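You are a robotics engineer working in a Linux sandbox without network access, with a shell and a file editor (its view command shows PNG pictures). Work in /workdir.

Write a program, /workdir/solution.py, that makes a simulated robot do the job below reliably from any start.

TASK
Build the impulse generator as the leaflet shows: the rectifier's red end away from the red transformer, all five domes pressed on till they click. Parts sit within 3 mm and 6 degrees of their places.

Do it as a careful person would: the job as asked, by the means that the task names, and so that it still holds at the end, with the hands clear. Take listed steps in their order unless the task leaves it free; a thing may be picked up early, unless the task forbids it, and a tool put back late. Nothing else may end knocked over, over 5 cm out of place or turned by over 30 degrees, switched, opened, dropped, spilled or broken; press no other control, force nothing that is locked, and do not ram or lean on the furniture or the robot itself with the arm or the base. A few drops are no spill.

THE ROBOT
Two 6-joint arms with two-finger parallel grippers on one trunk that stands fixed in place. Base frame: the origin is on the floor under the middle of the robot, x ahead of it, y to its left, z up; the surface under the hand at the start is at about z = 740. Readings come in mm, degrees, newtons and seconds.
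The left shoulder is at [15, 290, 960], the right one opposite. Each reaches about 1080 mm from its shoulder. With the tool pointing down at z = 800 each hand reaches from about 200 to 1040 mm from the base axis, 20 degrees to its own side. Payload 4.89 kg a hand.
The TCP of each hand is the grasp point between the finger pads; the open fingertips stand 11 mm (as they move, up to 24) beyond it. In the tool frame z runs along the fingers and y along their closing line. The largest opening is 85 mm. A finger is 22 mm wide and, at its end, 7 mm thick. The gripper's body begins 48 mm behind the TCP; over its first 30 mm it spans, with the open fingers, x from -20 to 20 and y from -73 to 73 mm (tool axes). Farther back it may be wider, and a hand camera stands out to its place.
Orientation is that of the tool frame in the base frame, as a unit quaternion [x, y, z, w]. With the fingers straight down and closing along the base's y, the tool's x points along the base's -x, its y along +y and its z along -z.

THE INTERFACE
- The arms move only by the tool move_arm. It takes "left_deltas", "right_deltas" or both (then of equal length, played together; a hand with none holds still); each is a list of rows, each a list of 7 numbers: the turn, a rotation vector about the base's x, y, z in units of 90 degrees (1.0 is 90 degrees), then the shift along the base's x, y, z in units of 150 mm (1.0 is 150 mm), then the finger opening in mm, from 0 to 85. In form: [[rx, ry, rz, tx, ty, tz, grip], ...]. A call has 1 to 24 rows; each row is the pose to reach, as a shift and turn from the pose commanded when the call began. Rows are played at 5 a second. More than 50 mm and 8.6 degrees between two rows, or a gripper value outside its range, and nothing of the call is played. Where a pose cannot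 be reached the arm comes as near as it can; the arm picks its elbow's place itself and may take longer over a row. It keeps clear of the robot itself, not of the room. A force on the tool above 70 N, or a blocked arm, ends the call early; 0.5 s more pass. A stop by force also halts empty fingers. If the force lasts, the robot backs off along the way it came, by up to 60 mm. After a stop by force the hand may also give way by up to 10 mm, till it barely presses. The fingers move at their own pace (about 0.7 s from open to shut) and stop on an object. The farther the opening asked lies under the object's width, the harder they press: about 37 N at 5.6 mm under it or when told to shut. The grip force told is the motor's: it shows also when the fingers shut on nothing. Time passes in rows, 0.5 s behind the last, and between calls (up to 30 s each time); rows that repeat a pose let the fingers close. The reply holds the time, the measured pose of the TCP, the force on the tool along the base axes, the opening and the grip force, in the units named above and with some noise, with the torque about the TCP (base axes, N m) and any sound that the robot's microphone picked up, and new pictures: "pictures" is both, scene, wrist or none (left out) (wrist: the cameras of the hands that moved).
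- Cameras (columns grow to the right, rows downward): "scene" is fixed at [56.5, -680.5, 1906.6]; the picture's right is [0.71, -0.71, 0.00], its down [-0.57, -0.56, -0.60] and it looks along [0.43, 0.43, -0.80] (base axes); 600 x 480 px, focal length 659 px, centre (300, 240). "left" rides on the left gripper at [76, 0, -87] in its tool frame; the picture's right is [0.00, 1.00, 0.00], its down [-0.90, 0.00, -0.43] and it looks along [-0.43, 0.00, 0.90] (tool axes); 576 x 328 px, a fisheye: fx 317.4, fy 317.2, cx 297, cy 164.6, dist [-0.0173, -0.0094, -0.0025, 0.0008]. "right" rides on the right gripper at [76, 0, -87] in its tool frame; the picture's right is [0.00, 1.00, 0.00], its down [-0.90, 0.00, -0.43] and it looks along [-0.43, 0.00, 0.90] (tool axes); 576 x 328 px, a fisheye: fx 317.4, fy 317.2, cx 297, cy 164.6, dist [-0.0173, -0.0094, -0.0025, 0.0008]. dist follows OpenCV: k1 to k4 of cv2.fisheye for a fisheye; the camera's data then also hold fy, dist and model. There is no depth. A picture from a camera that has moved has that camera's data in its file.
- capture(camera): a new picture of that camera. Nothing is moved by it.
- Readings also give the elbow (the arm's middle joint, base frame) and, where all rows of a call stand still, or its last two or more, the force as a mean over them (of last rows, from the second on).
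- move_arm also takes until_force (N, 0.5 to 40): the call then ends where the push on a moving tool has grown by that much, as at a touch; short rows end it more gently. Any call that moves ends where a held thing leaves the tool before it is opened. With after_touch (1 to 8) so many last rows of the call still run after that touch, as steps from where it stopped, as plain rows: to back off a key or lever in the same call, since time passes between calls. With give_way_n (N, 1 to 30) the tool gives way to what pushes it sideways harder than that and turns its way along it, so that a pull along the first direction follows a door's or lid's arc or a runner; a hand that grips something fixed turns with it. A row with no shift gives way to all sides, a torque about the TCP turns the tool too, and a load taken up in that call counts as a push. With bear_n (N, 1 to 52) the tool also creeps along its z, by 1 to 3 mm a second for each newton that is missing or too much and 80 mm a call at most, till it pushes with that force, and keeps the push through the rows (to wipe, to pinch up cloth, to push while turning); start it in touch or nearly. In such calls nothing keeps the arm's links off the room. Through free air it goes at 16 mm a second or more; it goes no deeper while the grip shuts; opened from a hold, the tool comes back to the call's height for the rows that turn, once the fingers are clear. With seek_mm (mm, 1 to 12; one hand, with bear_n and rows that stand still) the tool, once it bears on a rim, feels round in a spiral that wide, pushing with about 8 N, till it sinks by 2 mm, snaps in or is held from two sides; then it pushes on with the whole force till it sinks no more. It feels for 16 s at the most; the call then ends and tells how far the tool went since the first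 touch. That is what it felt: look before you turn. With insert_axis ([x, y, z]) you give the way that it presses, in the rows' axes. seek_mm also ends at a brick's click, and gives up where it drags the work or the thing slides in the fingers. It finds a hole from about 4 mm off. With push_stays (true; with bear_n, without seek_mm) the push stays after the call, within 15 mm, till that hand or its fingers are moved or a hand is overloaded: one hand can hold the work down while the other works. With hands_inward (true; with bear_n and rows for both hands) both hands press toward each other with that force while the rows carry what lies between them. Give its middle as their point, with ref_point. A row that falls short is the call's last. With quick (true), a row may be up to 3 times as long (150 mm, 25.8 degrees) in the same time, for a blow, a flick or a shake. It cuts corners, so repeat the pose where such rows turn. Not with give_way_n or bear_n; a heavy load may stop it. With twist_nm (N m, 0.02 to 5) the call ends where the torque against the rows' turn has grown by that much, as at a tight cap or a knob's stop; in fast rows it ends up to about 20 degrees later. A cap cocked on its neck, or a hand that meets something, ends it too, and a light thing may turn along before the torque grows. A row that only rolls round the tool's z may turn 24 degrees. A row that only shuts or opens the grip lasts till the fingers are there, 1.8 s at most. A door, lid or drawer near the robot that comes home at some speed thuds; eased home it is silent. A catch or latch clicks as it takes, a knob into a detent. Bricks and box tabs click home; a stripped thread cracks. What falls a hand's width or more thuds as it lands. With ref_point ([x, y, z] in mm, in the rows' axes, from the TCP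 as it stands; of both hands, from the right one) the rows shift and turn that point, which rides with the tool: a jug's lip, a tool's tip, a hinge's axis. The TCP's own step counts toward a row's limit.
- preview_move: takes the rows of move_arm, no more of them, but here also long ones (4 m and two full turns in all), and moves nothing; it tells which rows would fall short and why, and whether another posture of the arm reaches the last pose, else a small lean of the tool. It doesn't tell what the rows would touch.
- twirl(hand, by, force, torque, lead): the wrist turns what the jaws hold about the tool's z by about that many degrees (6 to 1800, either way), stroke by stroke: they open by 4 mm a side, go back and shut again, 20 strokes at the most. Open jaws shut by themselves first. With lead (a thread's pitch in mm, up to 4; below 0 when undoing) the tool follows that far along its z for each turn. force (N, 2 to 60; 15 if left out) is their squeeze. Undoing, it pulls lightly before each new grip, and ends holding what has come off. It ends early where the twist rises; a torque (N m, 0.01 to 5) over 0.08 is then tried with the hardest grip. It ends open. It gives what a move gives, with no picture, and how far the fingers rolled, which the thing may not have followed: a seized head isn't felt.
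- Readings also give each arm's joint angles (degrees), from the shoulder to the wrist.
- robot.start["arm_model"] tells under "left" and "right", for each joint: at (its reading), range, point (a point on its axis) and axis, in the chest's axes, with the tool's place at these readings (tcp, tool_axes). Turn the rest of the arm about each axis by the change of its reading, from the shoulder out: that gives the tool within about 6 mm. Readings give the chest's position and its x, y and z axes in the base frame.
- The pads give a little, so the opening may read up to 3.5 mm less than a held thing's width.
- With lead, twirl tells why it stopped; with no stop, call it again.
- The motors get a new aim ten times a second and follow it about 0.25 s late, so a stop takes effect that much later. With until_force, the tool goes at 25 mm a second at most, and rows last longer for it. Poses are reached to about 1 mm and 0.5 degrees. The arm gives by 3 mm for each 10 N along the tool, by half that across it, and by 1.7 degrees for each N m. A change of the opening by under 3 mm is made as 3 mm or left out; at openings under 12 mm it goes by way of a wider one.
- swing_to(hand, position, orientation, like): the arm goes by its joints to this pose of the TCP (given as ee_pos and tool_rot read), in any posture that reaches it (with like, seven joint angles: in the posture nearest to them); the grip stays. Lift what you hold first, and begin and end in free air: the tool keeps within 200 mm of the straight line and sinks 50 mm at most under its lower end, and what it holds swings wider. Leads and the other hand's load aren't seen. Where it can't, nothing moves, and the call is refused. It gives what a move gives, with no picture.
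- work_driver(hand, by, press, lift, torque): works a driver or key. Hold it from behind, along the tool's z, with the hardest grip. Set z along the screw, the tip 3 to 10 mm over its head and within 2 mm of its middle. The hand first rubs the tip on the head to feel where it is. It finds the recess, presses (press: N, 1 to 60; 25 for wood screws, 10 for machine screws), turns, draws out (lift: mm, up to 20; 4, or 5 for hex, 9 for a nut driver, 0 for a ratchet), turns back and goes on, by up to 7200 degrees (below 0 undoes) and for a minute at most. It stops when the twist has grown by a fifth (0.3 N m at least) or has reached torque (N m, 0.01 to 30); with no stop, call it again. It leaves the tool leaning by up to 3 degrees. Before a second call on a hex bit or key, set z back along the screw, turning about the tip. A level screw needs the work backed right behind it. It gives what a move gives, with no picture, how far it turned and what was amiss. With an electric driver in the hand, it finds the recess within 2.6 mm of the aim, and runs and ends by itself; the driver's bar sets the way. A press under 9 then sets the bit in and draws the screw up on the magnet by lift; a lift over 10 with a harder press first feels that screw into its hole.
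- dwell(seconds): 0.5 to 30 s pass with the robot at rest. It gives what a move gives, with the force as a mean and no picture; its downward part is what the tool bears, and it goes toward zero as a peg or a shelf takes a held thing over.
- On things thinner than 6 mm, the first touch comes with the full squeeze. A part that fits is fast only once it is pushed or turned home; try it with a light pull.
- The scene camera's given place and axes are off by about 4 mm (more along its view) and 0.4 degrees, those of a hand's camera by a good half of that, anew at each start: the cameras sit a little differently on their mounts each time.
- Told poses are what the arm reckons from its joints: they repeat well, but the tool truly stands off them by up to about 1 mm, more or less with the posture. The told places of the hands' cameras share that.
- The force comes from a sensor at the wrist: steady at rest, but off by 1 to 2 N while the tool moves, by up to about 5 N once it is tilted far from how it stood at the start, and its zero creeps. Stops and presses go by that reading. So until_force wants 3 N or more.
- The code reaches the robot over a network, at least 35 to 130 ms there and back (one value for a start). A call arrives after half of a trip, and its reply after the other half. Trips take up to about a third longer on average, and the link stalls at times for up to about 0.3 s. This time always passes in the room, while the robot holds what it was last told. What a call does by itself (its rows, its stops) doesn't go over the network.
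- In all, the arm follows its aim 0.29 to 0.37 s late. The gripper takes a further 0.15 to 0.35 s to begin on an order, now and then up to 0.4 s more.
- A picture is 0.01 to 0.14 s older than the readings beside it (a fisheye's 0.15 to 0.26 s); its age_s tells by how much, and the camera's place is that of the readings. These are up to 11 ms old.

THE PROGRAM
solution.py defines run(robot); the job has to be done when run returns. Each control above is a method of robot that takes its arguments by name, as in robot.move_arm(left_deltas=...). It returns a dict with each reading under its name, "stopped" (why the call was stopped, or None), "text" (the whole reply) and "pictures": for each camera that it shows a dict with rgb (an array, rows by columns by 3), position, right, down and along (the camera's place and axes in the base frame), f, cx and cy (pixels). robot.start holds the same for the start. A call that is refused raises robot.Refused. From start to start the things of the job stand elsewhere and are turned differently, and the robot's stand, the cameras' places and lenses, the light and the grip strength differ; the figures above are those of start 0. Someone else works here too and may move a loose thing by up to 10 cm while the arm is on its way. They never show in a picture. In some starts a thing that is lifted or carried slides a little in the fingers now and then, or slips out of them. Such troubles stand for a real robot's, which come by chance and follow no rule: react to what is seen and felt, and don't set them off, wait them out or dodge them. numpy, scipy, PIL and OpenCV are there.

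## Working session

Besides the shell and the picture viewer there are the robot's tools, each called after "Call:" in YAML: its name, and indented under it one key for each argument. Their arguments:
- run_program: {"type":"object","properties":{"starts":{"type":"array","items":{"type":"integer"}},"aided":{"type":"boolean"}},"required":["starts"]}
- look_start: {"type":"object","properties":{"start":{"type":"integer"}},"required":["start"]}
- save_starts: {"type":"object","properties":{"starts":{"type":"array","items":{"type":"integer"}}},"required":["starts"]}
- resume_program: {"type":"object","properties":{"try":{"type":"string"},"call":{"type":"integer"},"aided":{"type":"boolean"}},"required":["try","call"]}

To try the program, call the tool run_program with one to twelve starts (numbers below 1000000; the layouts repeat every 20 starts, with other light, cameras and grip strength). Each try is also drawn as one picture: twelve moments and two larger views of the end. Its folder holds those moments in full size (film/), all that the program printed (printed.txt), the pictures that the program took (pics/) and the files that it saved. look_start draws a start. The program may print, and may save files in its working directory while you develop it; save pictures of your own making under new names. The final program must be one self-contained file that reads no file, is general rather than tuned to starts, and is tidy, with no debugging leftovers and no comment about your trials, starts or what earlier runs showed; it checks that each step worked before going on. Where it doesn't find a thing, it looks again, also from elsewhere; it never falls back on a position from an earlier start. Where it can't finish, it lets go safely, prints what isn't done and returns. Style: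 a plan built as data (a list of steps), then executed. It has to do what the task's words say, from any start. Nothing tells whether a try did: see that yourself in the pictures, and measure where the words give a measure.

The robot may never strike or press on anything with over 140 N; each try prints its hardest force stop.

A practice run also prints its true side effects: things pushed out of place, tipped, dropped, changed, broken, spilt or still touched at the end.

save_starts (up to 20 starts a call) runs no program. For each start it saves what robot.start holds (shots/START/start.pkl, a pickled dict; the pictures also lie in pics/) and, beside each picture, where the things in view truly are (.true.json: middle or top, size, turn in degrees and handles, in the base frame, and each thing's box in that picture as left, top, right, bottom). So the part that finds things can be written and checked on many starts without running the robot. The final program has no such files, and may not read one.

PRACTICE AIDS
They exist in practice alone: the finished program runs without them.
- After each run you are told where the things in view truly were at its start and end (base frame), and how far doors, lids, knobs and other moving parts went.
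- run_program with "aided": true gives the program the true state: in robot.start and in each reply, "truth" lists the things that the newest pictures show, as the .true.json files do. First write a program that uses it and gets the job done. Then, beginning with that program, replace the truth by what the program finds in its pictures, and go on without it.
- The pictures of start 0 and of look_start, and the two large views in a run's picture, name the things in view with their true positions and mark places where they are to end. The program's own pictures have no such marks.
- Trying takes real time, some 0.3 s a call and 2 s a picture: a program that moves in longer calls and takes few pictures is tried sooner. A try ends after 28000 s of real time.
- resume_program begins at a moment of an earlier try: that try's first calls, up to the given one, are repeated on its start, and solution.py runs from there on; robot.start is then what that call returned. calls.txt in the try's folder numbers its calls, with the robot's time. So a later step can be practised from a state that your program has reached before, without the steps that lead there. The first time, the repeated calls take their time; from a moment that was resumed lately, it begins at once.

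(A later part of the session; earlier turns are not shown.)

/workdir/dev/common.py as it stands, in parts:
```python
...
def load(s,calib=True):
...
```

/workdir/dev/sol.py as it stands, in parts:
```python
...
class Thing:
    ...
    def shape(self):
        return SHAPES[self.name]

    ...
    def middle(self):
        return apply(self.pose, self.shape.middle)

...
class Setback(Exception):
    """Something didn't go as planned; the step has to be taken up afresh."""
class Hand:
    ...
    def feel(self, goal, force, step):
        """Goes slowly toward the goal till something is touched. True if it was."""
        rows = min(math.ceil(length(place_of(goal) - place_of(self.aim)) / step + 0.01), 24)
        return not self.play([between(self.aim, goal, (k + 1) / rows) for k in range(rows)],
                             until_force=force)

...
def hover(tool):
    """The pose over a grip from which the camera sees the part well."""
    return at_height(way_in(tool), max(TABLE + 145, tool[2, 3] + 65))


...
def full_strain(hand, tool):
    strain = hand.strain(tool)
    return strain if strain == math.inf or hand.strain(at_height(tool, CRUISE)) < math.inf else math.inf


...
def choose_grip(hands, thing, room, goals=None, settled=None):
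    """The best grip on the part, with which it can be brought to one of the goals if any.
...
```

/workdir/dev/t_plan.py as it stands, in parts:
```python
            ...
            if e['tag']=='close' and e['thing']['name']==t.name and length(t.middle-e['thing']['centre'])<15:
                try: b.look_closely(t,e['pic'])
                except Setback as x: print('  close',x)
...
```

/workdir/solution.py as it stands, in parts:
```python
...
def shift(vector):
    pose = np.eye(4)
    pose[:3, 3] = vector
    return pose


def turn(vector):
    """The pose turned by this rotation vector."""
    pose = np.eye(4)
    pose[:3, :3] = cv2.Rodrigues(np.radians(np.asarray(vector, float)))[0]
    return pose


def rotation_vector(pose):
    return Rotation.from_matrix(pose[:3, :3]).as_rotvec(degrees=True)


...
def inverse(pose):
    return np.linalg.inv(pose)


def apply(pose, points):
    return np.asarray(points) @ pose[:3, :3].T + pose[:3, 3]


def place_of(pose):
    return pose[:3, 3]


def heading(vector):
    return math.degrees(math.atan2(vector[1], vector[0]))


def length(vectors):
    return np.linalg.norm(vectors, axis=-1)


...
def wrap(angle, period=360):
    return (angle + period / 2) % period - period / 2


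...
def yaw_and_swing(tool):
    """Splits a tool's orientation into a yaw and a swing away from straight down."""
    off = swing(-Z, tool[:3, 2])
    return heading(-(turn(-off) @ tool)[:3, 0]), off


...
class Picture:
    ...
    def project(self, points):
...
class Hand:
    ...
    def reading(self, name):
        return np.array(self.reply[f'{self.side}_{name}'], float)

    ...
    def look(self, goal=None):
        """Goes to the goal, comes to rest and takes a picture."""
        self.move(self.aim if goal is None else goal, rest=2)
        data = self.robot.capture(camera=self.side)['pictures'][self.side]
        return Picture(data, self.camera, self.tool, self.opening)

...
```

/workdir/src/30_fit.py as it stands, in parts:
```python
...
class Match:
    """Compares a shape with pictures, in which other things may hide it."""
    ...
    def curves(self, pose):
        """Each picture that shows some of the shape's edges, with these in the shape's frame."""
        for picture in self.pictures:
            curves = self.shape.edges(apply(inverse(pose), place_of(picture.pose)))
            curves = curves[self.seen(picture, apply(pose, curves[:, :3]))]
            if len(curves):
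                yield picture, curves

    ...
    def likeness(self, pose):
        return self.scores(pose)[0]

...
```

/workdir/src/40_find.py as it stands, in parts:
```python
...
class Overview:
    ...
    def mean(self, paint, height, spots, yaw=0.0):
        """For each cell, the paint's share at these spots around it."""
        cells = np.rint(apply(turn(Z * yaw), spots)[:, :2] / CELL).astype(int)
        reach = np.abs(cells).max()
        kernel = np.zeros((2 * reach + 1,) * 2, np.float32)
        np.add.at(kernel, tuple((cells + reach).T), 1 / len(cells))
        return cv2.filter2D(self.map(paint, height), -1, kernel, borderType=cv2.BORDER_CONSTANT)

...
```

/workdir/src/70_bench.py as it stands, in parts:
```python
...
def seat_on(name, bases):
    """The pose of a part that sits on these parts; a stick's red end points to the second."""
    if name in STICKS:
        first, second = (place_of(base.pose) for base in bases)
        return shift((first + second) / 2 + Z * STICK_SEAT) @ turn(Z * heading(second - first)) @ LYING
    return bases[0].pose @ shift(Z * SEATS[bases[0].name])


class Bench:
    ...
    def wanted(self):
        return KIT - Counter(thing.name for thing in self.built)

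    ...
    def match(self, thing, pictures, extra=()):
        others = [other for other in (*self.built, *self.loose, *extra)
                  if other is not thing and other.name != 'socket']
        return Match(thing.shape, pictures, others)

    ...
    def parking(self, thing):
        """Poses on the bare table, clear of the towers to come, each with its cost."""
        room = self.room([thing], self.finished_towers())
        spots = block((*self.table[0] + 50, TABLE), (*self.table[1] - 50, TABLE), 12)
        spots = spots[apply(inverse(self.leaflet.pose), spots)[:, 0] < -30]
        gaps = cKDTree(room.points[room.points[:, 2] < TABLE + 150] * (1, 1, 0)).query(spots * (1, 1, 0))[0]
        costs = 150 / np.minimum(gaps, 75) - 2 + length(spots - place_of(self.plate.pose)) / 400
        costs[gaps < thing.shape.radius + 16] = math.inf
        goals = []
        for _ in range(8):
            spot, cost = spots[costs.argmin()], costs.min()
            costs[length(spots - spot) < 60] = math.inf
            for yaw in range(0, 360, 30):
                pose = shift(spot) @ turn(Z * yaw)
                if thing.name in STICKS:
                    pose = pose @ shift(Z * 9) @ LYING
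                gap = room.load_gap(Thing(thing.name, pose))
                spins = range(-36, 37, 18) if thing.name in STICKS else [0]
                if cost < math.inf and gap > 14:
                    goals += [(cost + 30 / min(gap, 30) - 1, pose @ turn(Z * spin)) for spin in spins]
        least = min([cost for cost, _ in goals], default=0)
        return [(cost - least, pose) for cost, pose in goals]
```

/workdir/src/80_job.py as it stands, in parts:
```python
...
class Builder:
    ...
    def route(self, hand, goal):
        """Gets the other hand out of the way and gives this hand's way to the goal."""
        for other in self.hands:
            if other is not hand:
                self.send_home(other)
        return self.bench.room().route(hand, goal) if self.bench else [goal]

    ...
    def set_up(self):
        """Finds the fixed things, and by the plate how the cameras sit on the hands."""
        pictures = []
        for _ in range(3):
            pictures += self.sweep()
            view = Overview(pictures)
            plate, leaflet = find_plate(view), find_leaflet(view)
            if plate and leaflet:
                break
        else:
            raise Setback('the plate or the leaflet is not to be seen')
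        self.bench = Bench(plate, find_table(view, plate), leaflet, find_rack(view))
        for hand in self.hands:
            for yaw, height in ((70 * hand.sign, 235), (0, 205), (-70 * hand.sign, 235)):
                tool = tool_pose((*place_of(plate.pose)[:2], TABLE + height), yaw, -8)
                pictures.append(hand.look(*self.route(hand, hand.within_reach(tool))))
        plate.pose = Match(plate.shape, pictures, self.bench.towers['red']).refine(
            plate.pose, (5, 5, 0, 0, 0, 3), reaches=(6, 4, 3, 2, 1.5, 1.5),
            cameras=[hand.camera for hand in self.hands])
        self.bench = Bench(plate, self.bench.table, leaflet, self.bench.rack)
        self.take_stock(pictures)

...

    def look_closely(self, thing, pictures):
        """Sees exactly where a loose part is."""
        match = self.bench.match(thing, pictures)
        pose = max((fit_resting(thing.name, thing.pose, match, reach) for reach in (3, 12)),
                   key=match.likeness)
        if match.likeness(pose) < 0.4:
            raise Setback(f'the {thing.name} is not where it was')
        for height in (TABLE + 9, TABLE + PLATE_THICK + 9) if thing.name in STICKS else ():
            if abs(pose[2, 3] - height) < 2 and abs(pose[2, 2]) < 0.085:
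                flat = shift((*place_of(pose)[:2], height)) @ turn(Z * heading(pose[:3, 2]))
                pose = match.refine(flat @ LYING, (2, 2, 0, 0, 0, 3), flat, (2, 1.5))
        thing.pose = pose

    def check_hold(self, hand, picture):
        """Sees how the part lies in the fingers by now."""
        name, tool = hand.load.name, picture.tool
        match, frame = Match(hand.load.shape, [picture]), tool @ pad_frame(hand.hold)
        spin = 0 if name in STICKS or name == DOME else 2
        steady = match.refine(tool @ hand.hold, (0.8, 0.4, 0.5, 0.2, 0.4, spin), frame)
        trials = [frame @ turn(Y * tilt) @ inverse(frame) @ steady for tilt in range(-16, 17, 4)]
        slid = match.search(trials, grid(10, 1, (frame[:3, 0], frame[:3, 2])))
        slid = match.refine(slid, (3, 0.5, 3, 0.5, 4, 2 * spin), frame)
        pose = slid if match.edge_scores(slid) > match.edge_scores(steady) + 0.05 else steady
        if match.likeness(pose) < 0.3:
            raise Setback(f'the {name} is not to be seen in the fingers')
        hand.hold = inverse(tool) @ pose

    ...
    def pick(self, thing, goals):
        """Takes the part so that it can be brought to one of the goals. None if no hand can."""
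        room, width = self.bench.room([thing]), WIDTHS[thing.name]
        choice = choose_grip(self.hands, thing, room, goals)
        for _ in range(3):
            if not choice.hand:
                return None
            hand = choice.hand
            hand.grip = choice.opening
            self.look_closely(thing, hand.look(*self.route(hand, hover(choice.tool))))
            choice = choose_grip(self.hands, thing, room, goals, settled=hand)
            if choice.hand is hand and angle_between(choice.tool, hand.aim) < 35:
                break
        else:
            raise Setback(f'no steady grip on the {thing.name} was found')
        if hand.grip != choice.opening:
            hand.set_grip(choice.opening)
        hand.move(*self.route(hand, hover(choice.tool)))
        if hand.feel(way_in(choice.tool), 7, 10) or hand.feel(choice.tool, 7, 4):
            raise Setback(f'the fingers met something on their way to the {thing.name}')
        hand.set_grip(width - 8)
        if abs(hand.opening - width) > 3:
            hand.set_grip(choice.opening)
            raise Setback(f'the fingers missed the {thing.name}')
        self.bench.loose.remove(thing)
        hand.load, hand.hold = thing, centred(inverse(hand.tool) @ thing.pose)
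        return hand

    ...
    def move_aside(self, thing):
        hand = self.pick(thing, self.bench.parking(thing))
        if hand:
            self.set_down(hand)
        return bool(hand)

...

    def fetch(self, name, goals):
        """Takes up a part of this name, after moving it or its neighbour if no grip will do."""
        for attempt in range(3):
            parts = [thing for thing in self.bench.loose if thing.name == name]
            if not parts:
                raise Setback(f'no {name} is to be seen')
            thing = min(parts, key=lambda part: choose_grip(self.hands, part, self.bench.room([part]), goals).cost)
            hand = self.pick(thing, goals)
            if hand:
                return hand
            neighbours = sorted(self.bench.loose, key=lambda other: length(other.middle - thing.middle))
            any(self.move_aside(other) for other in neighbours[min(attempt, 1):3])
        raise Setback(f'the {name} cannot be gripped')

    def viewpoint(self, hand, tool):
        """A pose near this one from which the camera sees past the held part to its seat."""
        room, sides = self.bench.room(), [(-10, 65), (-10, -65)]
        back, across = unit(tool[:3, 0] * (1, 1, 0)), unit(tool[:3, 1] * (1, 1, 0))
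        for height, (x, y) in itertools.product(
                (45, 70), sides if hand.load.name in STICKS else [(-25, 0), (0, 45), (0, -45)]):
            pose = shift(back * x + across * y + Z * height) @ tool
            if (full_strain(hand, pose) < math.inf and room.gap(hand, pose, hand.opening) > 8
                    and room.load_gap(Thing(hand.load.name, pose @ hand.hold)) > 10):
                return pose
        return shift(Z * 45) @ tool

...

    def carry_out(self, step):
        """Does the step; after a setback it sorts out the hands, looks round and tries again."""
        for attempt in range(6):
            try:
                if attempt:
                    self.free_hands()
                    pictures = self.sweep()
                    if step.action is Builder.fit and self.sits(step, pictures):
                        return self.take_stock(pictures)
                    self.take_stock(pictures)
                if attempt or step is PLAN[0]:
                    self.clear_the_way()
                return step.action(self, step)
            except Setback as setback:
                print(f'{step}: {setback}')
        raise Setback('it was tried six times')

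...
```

View /workdir/pics/m.png

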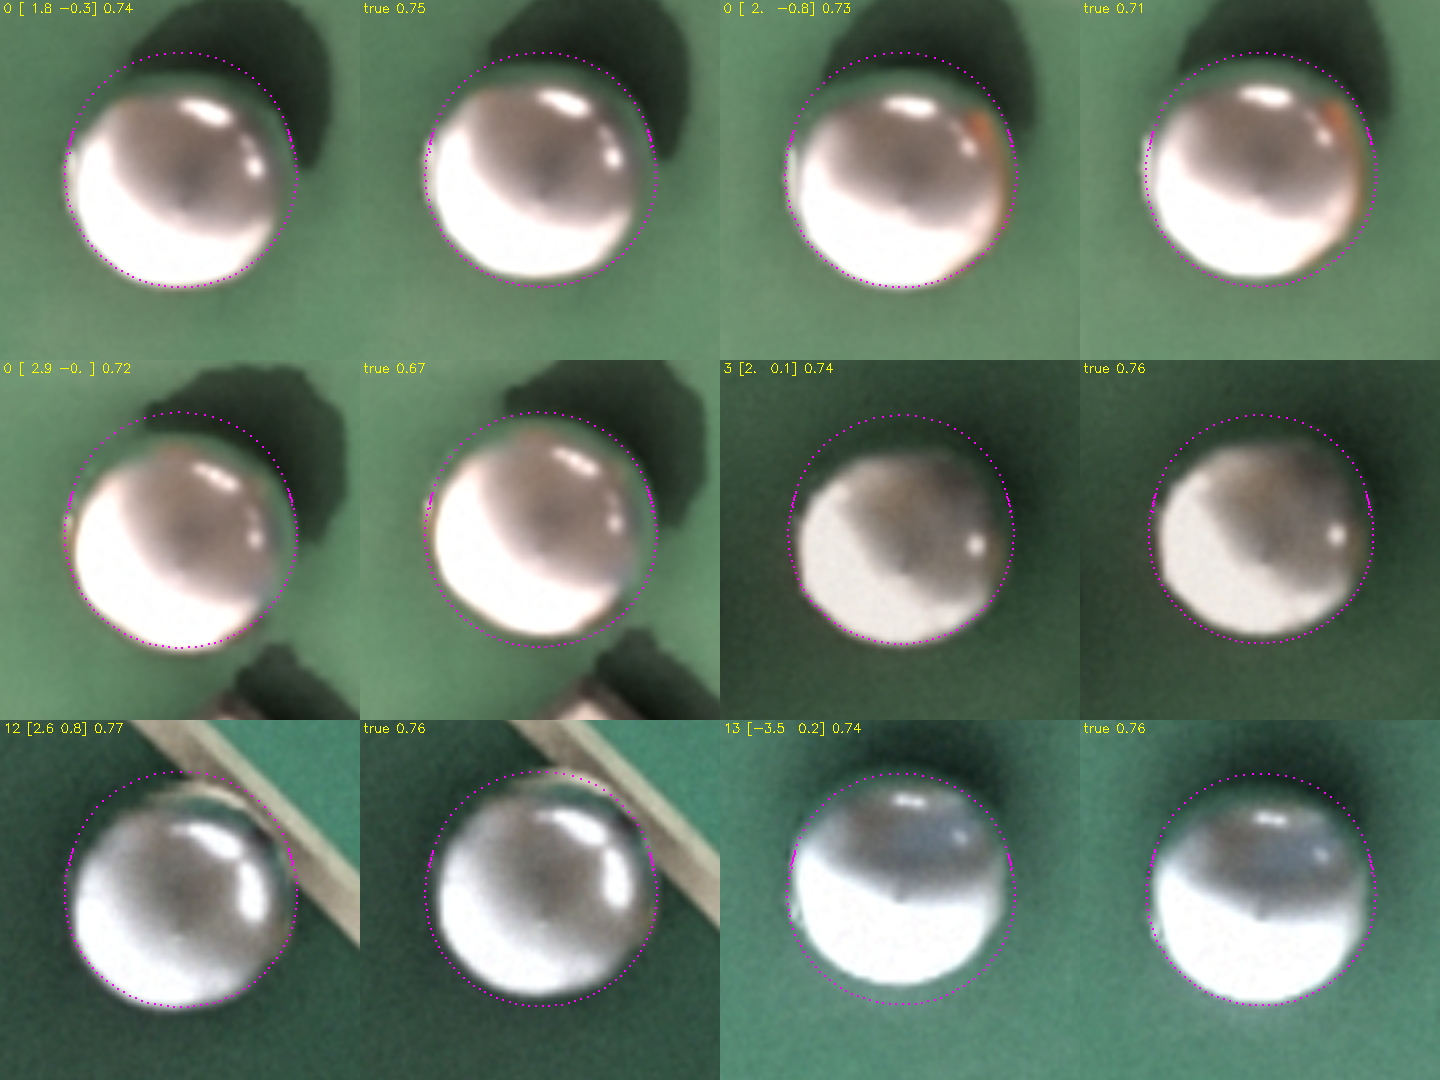

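```bash
cd /workdir && df -h . | tail -1; du -sh runs; ls runs | tail -3; ls runs/008_start19 runs/008_start19/pics | head -20; head -c 1500 runs/008_start19/calls.txt; cat dev/collect.py | head -40; python - <<'E'
import pickle,glob
d=pickle.load(open(glob.glob('/workdir/runs/00[678]_start0/data.pkl')[0],'rb')); print(d['truth'][:3]); print([t['name'] for t in d['truth']])
E
```

```text
/dev/vda        252G  2.2G   79G   3% /
732M	runs
008_start18
008_start19
008_start4
runs/008_start19:
calls.txt
data.pkl
film
film.png
pics
printed.txt
solution.py

runs/008_start19/pics:
000_left.json
000_left.png
000_right.json
000_right.png
000_scene.json
000_scene.png
005_left.json
005_left.png
007_left.json
007_left.png
1 2.1 s move_arm
2 4.8 s move_arm
3 6.9 s move_arm
4 6.9 s capture
5 9.8 s move_arm
6 9.8 s capture
7 12.3 s move_arm
8 12.4 s capture
9 14.7 s move_arm
10 14.7 s capture
11 17.6 s move_arm
12 17.6 s capture
13 20.1 s move_arm
14 20.2 s capture
15 23.7 s move_arm
16 23.7 s capture
17 29.2 s move_arm
18 29.2 s capture
19 30.1 s move_arm
20 32.6 s move_arm
21 34.1 s move_arm
22 34.1 s capture
23 35.2 s move_arm
24 37.3 s move_arm
25 38.8 s move_arm
26 38.9 s capture
27 40.0 s move_arm
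28 43.2 s move_arm
29 44.7 s move_arm
30 44.8 s capture
31 45.9 s move_arm
32 48.0 s move_arm
33 49.4 s move_arm
34 49.5 s capture
35 50.6 s move_arm
36 52.9 s move_arm
37 54.4 s move_arm
38 54.4 s capture
39 55.5 s move_arm
40 58.6 s move_arm
41 60.0 s move_arm
42 60.3 s capture
43 61.4 s move_arm
44 64.5 s move_arm
45 67.0 s move_arm
46 69.1 s move_arm
47 69.1 s capture
48 72.0 s move_arm
49 72.1 s capture
50 74.6 s move_arm
51 74.6 s capture
52 76.9 s move_arm
53 76.9 s capture
54 79.8 s move_arm
55 79.9 s capture
56 82.4 s move_arm
57 82.4 s capture
58 85.9 s move_arm
59 85.9 s capture
60 91.5 s move_arm
61 91.5 s capture
62 92.4 s move_arm
63 95.3 s move_arm
64 96.8 s move_arm
65 96.8 s capture
66 97.9 s move_arm
67 101.4 s move_arm
68 102.9 s move_arm
69 102.9 s capture
70 104.0 s move_arm
71 107.3 s move_arm
72 108.8 s move_arm
73 108.8 s capture
74 109.9 s move_arm
75 113.4 s move_arm
76 114.9 s move_arm
77 114.9 s capture
78 116.0 s move_arm
79 119.7 s move_arm
80 121.2 s move_arm
81 121.import pickle, time
def run(robot):
    t0=time.time()
    H={s:Hand(robot,s) for s in('left','right')}; log=[]
    def keep(h,p,tag,**k): log.append(dict(tag=tag,side=h.side,data=p.data,tool=p.tool,opening=p.opening,**k))
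    truth=robot.start['truth']; truth=truth['things'] if isinstance(truth,dict) else truth
    home={s:tool_pose((430,h.sign*480,1050)) for s,h in H.items()}
    for s,h in H.items(): h.move(home[s])
    rng=np.random.default_rng(int(robot.start['left_ee_pos'][0]*10))
    for s,h in H.items():
        for x,y in[(430,400),(430,130),(610,130),(750,130),(780,400),(610,400)]:
            g=tool_pose((x,y*h.sign,1050),0,-12); ok=h.reaches(g)
            keep(h,h.look(g),'survey')
            if not ok or 'out of reach' in h.reply['text']: print('reach',s,x,y,ok,h.reply['text'])
        for yaw in(-75,75):
            keep(h,h.look(tool_pose((600,0,1030),yaw,-10)),'calib')
        for t in truth:
            c=np.array(t['centre'])
            mine='left' if t['size'][2]>30 else 'right'
            if mine!=s: continue
            top=t['foot_top_z'][1]
            for k in range(2 if t['size'][0]>90 else 1):
                for dz,lean in((0,0),(0,8),(0,16)):
                    yaw=rng.uniform(-50,50) if t['size'][0]<90 else wrap(t['yaw']+90*k,180)
                    if c[0]>800 : yaw=rng.uniform(-20,20)
                    g=tool_pose((c[0],c[1],max(top+55,885)),yaw,lean)
                    if h.reaches(shift(Z*50)@g): break
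                else: continue
                if c[0]>830 and abs(c[1])<300: continue
                a=h.aim.copy(); a[2,3]=min(max(a[2,3],935),1030); h.move(a); a=g.copy(); a[2,3]=935; h.move(a)
                keep(h,h.look(g),'close',thing=t)
        a=h.aim.copy(); a[2,3]=935; h.move(a); h.move(tool_pose((450,h.sign*200,1030))); h.move(home[s])
    pickle.dump(dict(log=log,truth=truth),open('data.pkl','wb'))
    print('real',time.time()-t0,len(log))
[{'name': 'support insulator', 'centre': [746.0, 159.0, 787.0], 'size': [40.0, 40.0, 94.0], 'yaw': 122.0, 'tilt': 0, 'foot_top_z': [740.0, 834.0]}, {'name': 'blue capacitor', 'centre': [521.0, 191.0, 787.0], 'size': [40.0, 40.0, 94.0], 'yaw': 29.0, 'tilt': 0, 'foot_top_z': [740.0, 834.0]}, {'name': 'tail resistor', 'centre': [785.0, 237.0, 787.0], 'size': [40.0, 40.0, 94.0], 'yaw': -88.0, 'tilt': 0, 'foot_top_z': [740.0, 834.0]}]
['support insulator', 'blue capacitor', 'tail resistor', 'yellow capacitor', 'connecting cup', 'connecting cup', 'connecting cup', 'connecting cup', 'connecting cup', 'rectifier stick', 'green resistor', 'spark gap tube', 'orange resistor', 'corona dome', 'corona dome', 'corona dome']
```

```bash
cd /workdir && python - <<'E'
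p='src/80_job.py'; s=open(p).read()
s=s.replace("""            hand.grip = choice.opening
            self.look_closely(thing, hand.look(*self.route(hand, hover(choice.tool))))
""","""            hand.grip = choice.opening
            views = self.side_view(hand, thing, hover(choice.tool)) + [hover(choice.tool)]
            self.look_closely(thing, [hand.look(*self.route(hand, view)) for view in views])
""")
s=s.replace("""    def look_closely(self""","""    def side_view(self, hand, thing, above):
        \"\"\"For the parts that one picture leaves in doubt: a pose that sees them from the side.\"\"\"
        room, pivot = self.bench.room(), shift(thing.middle)
        for rise, angle in itertools.product((0, 40), (90, 60, 40)):
            poses = [shift(Z * rise) @ pivot @ turn(Z * sign * angle) @ inverse(pivot) @ above
                     for sign in (-1, 1) if thing.name in (*STICKS, DOME)]
            for pose in sorted(poses, key=hand.strain):
                if (full_strain(hand, pose) < math.inf and room.gap(hand, pose, hand.grip) > 12
                        and abs(yaw_and_swing(pose)[0] - yaw_and_swing(above)[0]) < 120):
                    return [pose]
        return []

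    def look_closely(self""")
old=s[s.index("    def fetch"):s.index("    def viewpoint")]
new='''    def fetch(self, name, goals):
        """Takes up a part of this name, after moving it or its neighbours if no grip will do."""
        def cost(part):
            return choose_grip(self.hands, part, self.bench.room([part]), goals).cost

        shifted = []
        while True:
            parts = [thing for thing in self.bench.loose if thing.name == name]
            if not parts:
                raise Setback(f'no {name} is to be seen')
            thing = min(parts, key=cost) if len(parts) > 1 else parts[0]
            hand = self.pick(thing, goals)
            if hand:
                return hand
            near = sorted(self.bench.loose, key=lambda other: length(other.middle - thing.middle))
            shifted.append(next((other for other in near[:4]
                                 if other not in shifted and self.move_aside(other)), None))
            if not shifted[-1] or len(shifted) > 3:
                raise Setback(f'the {name} cannot be gripped')

'''
s=s.replace(old,new)
open(p,'w').write(s)
p='src/70_bench.py'; s=open(p).read()
old=s[s.index("        gaps = cKDTree(room"):s.index("        goals = []")]
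new='''        heights = room.points[:, 2] - TABLE
        gaps, tall_gaps = (cKDTree(room.points[(heights >= low) & (heights < 150), :2])
                           .query(spots[:, :2])[0] for low in (0, 60))
        costs = (120 / np.clip(gaps, 1, 60) + 300 / np.clip(tall_gaps, 1, 140)
                 + length(spots - place_of(self.plate.pose)) / 400)
        costs[gaps < thing.shape.radius + 16] = math.inf
'''
s=s.replace(old,new)
open(p,'w').write(s)
E
cat > dev/debug.py <<'E'


# ================= development only
import pickle, time, traceback
_S = dict(robot=None, truth={}, log=[], calls=0, t=0.0, pics=0, ims=[])
_out = open('log.txt', 'w')
def _say(*a):
    print(f"[{_S['calls']} {_S['t']:.0f}s]", *a, file=_out, flush=True)
_print = print
def print(*a, **k):
    _print(*a, **k)
    if 'file' not in k: _say('PRINT', *a)
class _Robot:
    def __init__(s, r): s.r = r; s.start = r.start; s.Refused = r.Refused
    def __getattr__(s, name):
        def call(**k):
            rep = getattr(s.r, name)(**k); _S['calls'] += 1; _S['t'] = rep.get('time_s', _S['t'])
            t = rep.get('truth')
            if t: _S['truth'] = t['things'] if isinstance(t, dict) else t
            txt = rep['text']
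            odd = [l for l in txt.splitlines() if l.startswith('heard') or 'out of reach' in l]
            if odd or (rep.get('stopped') and 'until_force' not in k): _say('   !', rep.get('stopped'), *odd)
            if rep.get('stopped') and 'until_force' in k and 'grown' not in str(rep.get('stopped')) and _S.get('st') != str(rep['stopped'])[:12]:
                _S['st'] = str(rep['stopped'])[:12]; _say('   stop text:', rep['stopped'])
            return rep
        return call
def _err(name, pose):
    c = [t for t in _S['truth'] if t['name'] == name]
    if not c: return ''
    m = apply(pose, SHAPES[name].middle); t = min(c, key=lambda t: length(m - t['centre']))
    yaw = wrap(heading(pose[:3, 2]) - t['yaw'], 180) if name in STICKS else wrap(heading(pose[:3, 0]) - t['yaw'], 90) * (name != DOME)
    tilt = math.degrees(math.asin(abs(pose[2, 2]))) if name in STICKS else math.degrees(math.acos(min(1, pose[2, 2])))
    return f"err {(m - t['centre']).round(1)} yaw {yaw:.1f} tilt {tilt:.1f}/{t['tilt']}"
def _crop(pic, things, text, half=130, sc=1.5):
    u0 = pic.project(np.mean([t.middle for t in things], 0)); M = np.array([[sc, 0, sc * (half - u0[0])], [0, sc, sc * (half - u0[1])]])
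    im = cv2.warpAffine(np.ascontiguousarray(pic.data['rgb'][..., ::-1]), M, (int(2 * half * sc),) * 2, flags=cv2.INTER_CUBIC)
    for k, t in enumerate(things):
        for _, c in Match(t.shape, [pic], [o for o in things if o is not t and o.name != 'socket']).curves(t.pose):
            for u in pic.project(apply(t.pose, c[:, :3])):
                q = np.round((u - u0 + half) * sc).astype(int)
                if 0 <= q.min() and q.max() < len(im): im[q[1], q[0]] = (255, 0, 255) if k == 0 else (0, 0, 255)
    cv2.putText(im, f"{_S['calls']} {text}", (3, 12), 0, .42, (0, 255, 255), 1)
    cv2.imwrite(f"ov_{_S['calls']:04d}_{text.split()[0]}.jpg", im, [1, 92])
def _keep(tag, pics, **k):
    _S['log'].append(dict(tag=tag, call=_S['calls'], truth=_S['truth'], pics=[dict(n=p.n, side=p.side, data={a: b for a, b in p.data.items() if a != 'rgb'}, tool=p.tool, opening=p.opening, mount=p.camera.mount.copy(), gains=p.camera.gains) for p in pics], **k))
def _wrap(cls, name):
    def deco(f):
        old = getattr(cls, name)
        setattr(cls, name, lambda *a, **k: f(old, *a, **k))
    return deco
def _tp(tool):
    yaw, off = yaw_and_swing(tool); return f"{place_of(tool).round(1)} yaw {yaw:.0f} off {length(off):.0f}"
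@_wrap(Hand, 'look')
def _(old, h, *g):
    p = old(h, *g); p.n = _S['calls']; p.side = h.side; return p
@_wrap(Hand, 'feel')
def _(old, h, goal, force, step):
    r = old(h, goal, force, step)
    if r: _say(f"   touch {(place_of(h.tool) - place_of(goal)).round(1)} from goal, F {h.reading('wrist_force')} open {h.opening}")
    return r
@_wrap(Builder, 'take_stock')
def _(old, b, pics):
    t0 = time.process_time(); old(b, pics)
    _keep('stock', pics, loose=[(t.name, t.pose) for t in b.bench.loose], built=[(t.name, t.pose) for t in b.bench.built], fixed={k: getattr(b.bench, k) and getattr(b.bench, k).pose for k in ('plate', 'leaflet', 'rack')}, table=b.bench.table)
    _say(f"stock {len(b.bench.loose)}/{b.bench.wanted.total()} cpu {time.process_time() - t0:.0f} plate {place_of(b.bench.plate.pose).round(1)}", [(t.name[:5], *t.middle.round().astype(int).tolist()) for t in b.bench.loose])
@_wrap(Builder, 'look_closely')
def _(old, b, t, pics):
    before = t.pose
    try: old(b, t, pics)
    finally:
        _keep('close', pics, name=t.name, before=before, pose=t.pose)
        _say(f"  close {t.name} {t.middle.round(1)} moved {length(place_of(t.pose) - place_of(before)):.1f} like {b.bench.match(t, pics).likeness(t.pose):.2f}", _err(t.name, t.pose))
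        _crop(pics[-1], [t], 'close ' + t.name, 65, 3)
@_wrap(Builder, 'pick')
def _(old, b, t, goals):
    h = old(b, t, goals)
    _say(f"  picked {t.name} by {h.side} {_tp(h.tool)} open {h.opening} hold {place_of(h.hold).round(1)}" if h else f"  no grip for {t.name}")
    return h
@_wrap(Builder, 'check_hold')
def _(old, b, h, pic):
    before = h.hold
    try: old(b, h, pic)
    finally:
        d = h.hold @ inverse(before); now = pic.tool @ h.hold; m = Match(h.load.shape, [pic])
        _keep('hold', [pic], name=h.load.name, before=before, hold=h.hold)
        _say(f"  hold {h.load.name} shift {(apply(h.hold, h.load.shape.middle) - apply(before, h.load.shape.middle)).round(1)} turn {rotation_vector(d).round(1)} like {m.likeness(now):.2f} open {h.opening}", _err(h.load.name, now), '| before', _err(h.load.name, pic.tool @ before))
        _S['pic'] = pic
        _crop(pic, [Thing(h.load.name, now)], 'hold ' + h.load.name)
@_wrap(Builder, 'lower')
def _(old, b, h, tool):
    r = old(b, h, tool); _say(f"  lower {h.load.name} -> {r} at {_tp(tool)} part {apply(tool @ h.hold, h.load.shape.middle).round(1)}"); return r
@_wrap(Builder, 'sits')
def _(old, b, step, pics):
    bases = b.bench.bases(step.posts); seat = seat_on(step.part, bases); r = old(b, step, pics)
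    t = (b.bench.bridges if step.part in STICKS else b.bench.towers[step.posts[0]])[-1] if r else Thing(step.part, seat)
    _keep('sits', pics, name=step.part, seat=seat, pose=t.pose, ok=r, bases=[(x.name, x.pose) for x in bases], built=[(x.name, x.pose) for x in b.bench.built])
    _say(f"  sits {r} off seat {(place_of(t.pose) - place_of(seat)).round(1)} like {Match(t.shape, pics).likeness(t.pose):.2f}", _err(t.name, t.pose))
    _crop(pics[-1], [t], 'sits ' + t.name, 100, 2); return r
@_wrap(Builder, 'carry_out')
def _(old, b, step):
    _say('STEP', step, f'cpu {time.process_time():.0f}'); return old(b, step)
_run = run
def run(robot):
    try: _run(_Robot(robot))
    except Exception: print(traceback.format_exc()[-1500:])
    finally:
        _say('END', f'cpu {time.process_time():.0f}'); pickle.dump(_S['log'], open('log.pkl', 'wb')); _print('calls', _S['calls'], 'time', _S['t'])
E
cat > dev/mk.sh <<'E'
#!/bin/bash
cd /workdir; cat src/*.py > solution.py; [ "$1" = final ] || cat dev/debug.py >> solution.py
python -c "import ast;ast.parse(open('solution.py').read())" && python -m pyflakes solution.py 2>/dev/null | grep -v "redefinition of unused '_'"; true
E
bash dev/mk.sh; sed -i "s/b.look_closely(t,e\['pic'\])/b.look_closely(t,[x['pic'] for x in d['log'] if x['tag']=='close' and x['thing']==e['thing']])/" dev/t_plan.py
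```

```text
(no output)
```

Call:
run_program:
  starts: [1,4,13]
  aided: true

```text
start 1: the program ran to its end; ended at 975 s after 475 calls; force stops 0; side effects: none; picture: runs/009_start1/film.png
truly, at the start (base frame, mm): support insulator middle [844.0, -95.0, 787.0], turned 37.0 degrees; blue capacitor middle [951.0, 158.0, 787.0], turned 50.0 degrees; tail resistor middle [521.0, 214.0, 787.0], turned -70.0 degrees; yellow capacitor middle [782.0, 41.0, 787.0], turned -127.0 degrees; connecting cup middle [764.0, 192.0, 757.0], turned 77.0 degrees; connecting cup middle [662.0, 143.0, 757.0], turned -26.0 degrees; connecting cup middle [534.0, 51.0, 757.0], turned 47.0 degrees; connecting cup middle [565.0, 140.0, 757.0], turned 97.0 degrees; connecting cup middle [661.0, 61.0, 757.0], turned 153.0 degrees; rectifier stick middle [768.0, -535.0, 749.0], turned 70.0 degrees; green resistor middle [638.0, -554.0, 749.0], turned -31.0 degrees; spark gap tube middle [557.0, -386.0, 749.0], turned -131.0 degrees; orange resistor middle [696.0, -239.0, 763.0], turned -78.0 degrees; corona dome middle [882.0, -486.0, 752.0], turned 2.0 degrees; corona dome middle [831.0, -255.0, 752.0], turned -140.0 degrees; corona dome middle [892.0, -419.0, 752.0], turned -12.0 degrees
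truly, at the end (base frame, mm): support insulator middle [745.0, -140.0, 807.0], turned 0.0 degrees; blue capacitor middle [745.0, -245.0, 807.0], turned 89.0 degrees; tail resistor middle [640.0, -245.0, 807.0], turned -91.0 degrees; yellow capacitor middle [640.0, -140.0, 807.0], turned -180.0 degrees; connecting cup middle [640.0, -140.0, 862.0], turned 90.0 degrees; connecting cup middle [640.0, -245.0, 862.0], turned -91.0 degrees; connecting cup middle [745.0, -140.0, 862.0], turned 0.0 degrees; connecting cup middle [745.0, -35.0, 862.0], turned 92.0 degrees; connecting cup middle [745.0, -245.0, 862.0], turned 89.0 degrees; rectifier stick middle [745.0, -88.0, 864.0], turned -90.0 degrees; green resistor middle [745.0, -193.0, 864.0], turned 90.0 degrees; spark gap tube middle [690.0, -245.0, 864.0], turned 180.0 degrees; orange resistor middle [640.0, -193.0, 864.0], turned 90.0 degrees; corona dome middle [882.0, -486.0, 752.0], turned 2.0 degrees; corona dome middle [831.0, -255.0, 752.0], turned -140.0 degrees; corona dome middle [892.0, -419.0, 752.0], turned -12.0 degrees
press the corona dome at red: the fingers found no dome to press
press the corona dome at red: the fingers found no dome to press
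press the corona dome at red: the fingers found no dome to press
press the corona dome at red: the fingers found no dome to press
press the corona dome at red: the fingers found no dome to press
press the corona dome at red: the fingers found no dome to press
Stopping: it was tried six times. Not done:
  press the corona dome at red
  fit the corona dome at brown
  press the corona dome at brown
  fit the corona dome at blue
  press the corona dome at blue
  fit the corona dome at white
  press the corona dome at white
  fit the corona dome at yellow
  press the corona dome at yellow
calls 475 time 974.6

start 4: the program ran to its end; ended at 963 s after 418 calls; force stops 0; side effects: none; picture: runs/009_start4/film.png
truly, at the start (base frame, mm): support insulator middle [812.0, 6.0, 787.0], turned -128.0 degrees; blue capacitor middle [672.0, 390.0, 787.0], turned 129.0 degrees; tail resistor middle [556.0, 209.0, 787.0], turned 38.0 degrees; yellow capacitor middle [576.0, 24.0, 787.0], turned 146.0 degrees; connecting cup middle [558.0, -54.0, 757.0], turned 99.0 degrees; connecting cup middle [542.0, 120.0, 757.0], turned -143.0 degrees; connecting cup middle [779.0, 223.0, 757.0], turned -13.0 degrees; connecting cup middle [563.0, 321.0, 757.0], turned 96.0 degrees; connecting cup middle [667.0, 248.0, 757.0], turned -36.0 degrees; rectifier stick middle [718.0, -160.0, 749.0], turned -8.0 degrees; green resistor middle [663.0, -326.0, 749.0], turned 178.0 degrees; spark gap tube middle [794.0, -246.0, 766.0], turned -90.0 degrees; orange resistor middle [692.0, -45.0, 763.0], turned 78.0 degrees; corona dome middle [803.0, -350.0, 752.0], turned -140.0 degrees; corona dome middle [572.0, -196.0, 752.0], turned 110.0 degrees; corona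 dome middle [531.0, -295.0, 752.0], turned -161.0 degrees
truly, at the end (base frame, mm): support insulator middle [745.0, 10.0, 807.0], turned -90.0 degrees; blue capacitor middle [745.0, -95.0, 807.0], turned 90.0 degrees; tail resistor middle [640.0, -95.0, 807.0], turned 0.0 degrees; yellow capacitor middle [640.0, 10.0, 807.0], turned -178.0 degrees; connecting cup middle [745.0, 10.0, 862.0], turned 92.0 degrees; connecting cup middle [745.0, -95.0, 862.0], turned -180.0 degrees; connecting cup middle [640.0, 10.0, 862.0], turned 3.0 degrees; connecting cup middle [745.0, 114.0, 862.0], turned 90.0 degrees; connecting cup middle [640.0, -95.0, 862.0], turned -90.0 degrees; rectifier stick middle [745.0, 62.0, 864.0], turned -90.0 degrees; green resistor middle [746.0, -43.0, 864.0], turned -90.0 degrees; spark gap tube middle [694.0, -95.0, 864.0], turned 180.0 degrees; orange resistor middle [640.0, -43.0, 864.0], turned 90.0 degrees; corona dome middle [640.0, -95.0, 883.0], turned -120.0 degrees; corona dome middle [745.0, 114.0, 883.0], turned 140.0 degrees; corona dome middle [745.0, -95.0, 883.0], turned -122.0 degrees
The impulse generator is built.
calls 418 time 962.8

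start 13: the program ran to its end; ended at 768 s after 347 calls; force stops 0; side effects: imp dome4 is still touched; picture: runs/009_start13/film.png
truly, at the start (base frame, mm): support insulator middle [639.0, 284.0, 787.0], turned -94.0 degrees; blue capacitor middle [462.0, 263.0, 787.0], turned 46.0 degrees; tail resistor middle [805.0, 270.0, 787.0], turned 77.0 degrees; yellow capacitor middle [713.0, -27.0, 787.0], turned -81.0 degrees; connecting cup middle [551.0, 277.0, 757.0], turned 20.0 degrees; connecting cup middle [498.0, 88.0, 757.0], turned 159.0 degrees; connecting cup middle [437.0, -100.0, 757.0], turned 87.0 degrees; connecting cup middle [713.0, 203.0, 757.0], turned -41.0 degrees; connecting cup middle [606.0, 178.0, 757.0], turned 136.0 degrees; rectifier stick middle [466.0, -195.0, 753.0], turned -11.0 degrees; green resistor middle [517.0, -362.0, 753.0], turned 22.0 degrees; spark gap tube middle [704.0, -205.0, 758.0], turned -175.0 degrees; orange resistor middle [593.0, -460.0, 749.0], turned 3.0 degrees; corona dome middle [642.0, -523.0, 752.0], turned 146.0 degrees; corona dome middle [420.0, -275.0, 752.0], turned 89.0 degrees; corona dome middle [902.0, -431.0, 752.0], turned 50.0 degrees
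truly, at the end (base frame, mm): support insulator middle [645.0, -140.0, 807.0], turned -92.0 degrees; blue capacitor middle [645.0, -245.0, 807.0], turned 0.0 degrees; tail resistor middle [540.0, -245.0, 807.0], turned -1.0 degrees; yellow capacitor middle [540.0, -140.0, 807.0], turned -91.0 degrees; connecting cup middle [645.0, -140.0, 862.0], turned 0.0 degrees; connecting cup middle [540.0, -245.0, 862.0], turned 89.0 degrees; connecting cup middle [645.0, -35.0, 862.0], turned 90.0 degrees; connecting cup middle [540.0, -140.0, 862.0], turned -92.0 degrees; connecting cup middle [645.0, -245.0, 862.0], turned 91.0 degrees; rectifier stick middle [644.0, -86.0, 864.0], turned -90.0 degrees; green resistor middle [646.0, -192.0, 864.0], turned 90.0 degrees; spark gap tube middle [593.0, -246.0, 864.0], turned -180.0 degrees; orange resistor middle [540.0, -193.0, 864.0], turned 90.0 degrees; corona dome middle [642.0, -523.0, 752.0], turned 146.0 degrees; corona dome middle [645.0, -35.0, 883.0], turned 147.0 degrees; corona dome middle [902.0, -431.0, 752.0], turned 50.0 degrees
fit the orange resistor at white and yellow: the right arm was stopped: stopped in row 7 (right hand): the held thing left the tool; the commanded pose is now the measured one
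fit the corona dome at brown: the corona dome cannot be put down as it is held
fit the corona dome at brown: the corona dome cannot be put down as it is held
fit the corona dome at brown: the corona dome cannot be put down as it is held
fit the corona dome at brown: the corona dome cannot be put down as it is held
fit the corona dome at brown: the corona dome cannot be put down as it is held
fit the corona dome at brown: the corona dome cannot be put down as it is held
Stopping: it was tried six times. Not done:
  fit the corona dome at brown
  press the corona dome at brown
  fit the corona dome at blue
  press the corona dome at blue
  fit the corona dome at white
  press the corona dome at white
  fit the corona dome at yellow
  press the corona dome at yellow
The hands are not clear: the corona dome cannot be put down as it is held
calls 347 time 768.4
```

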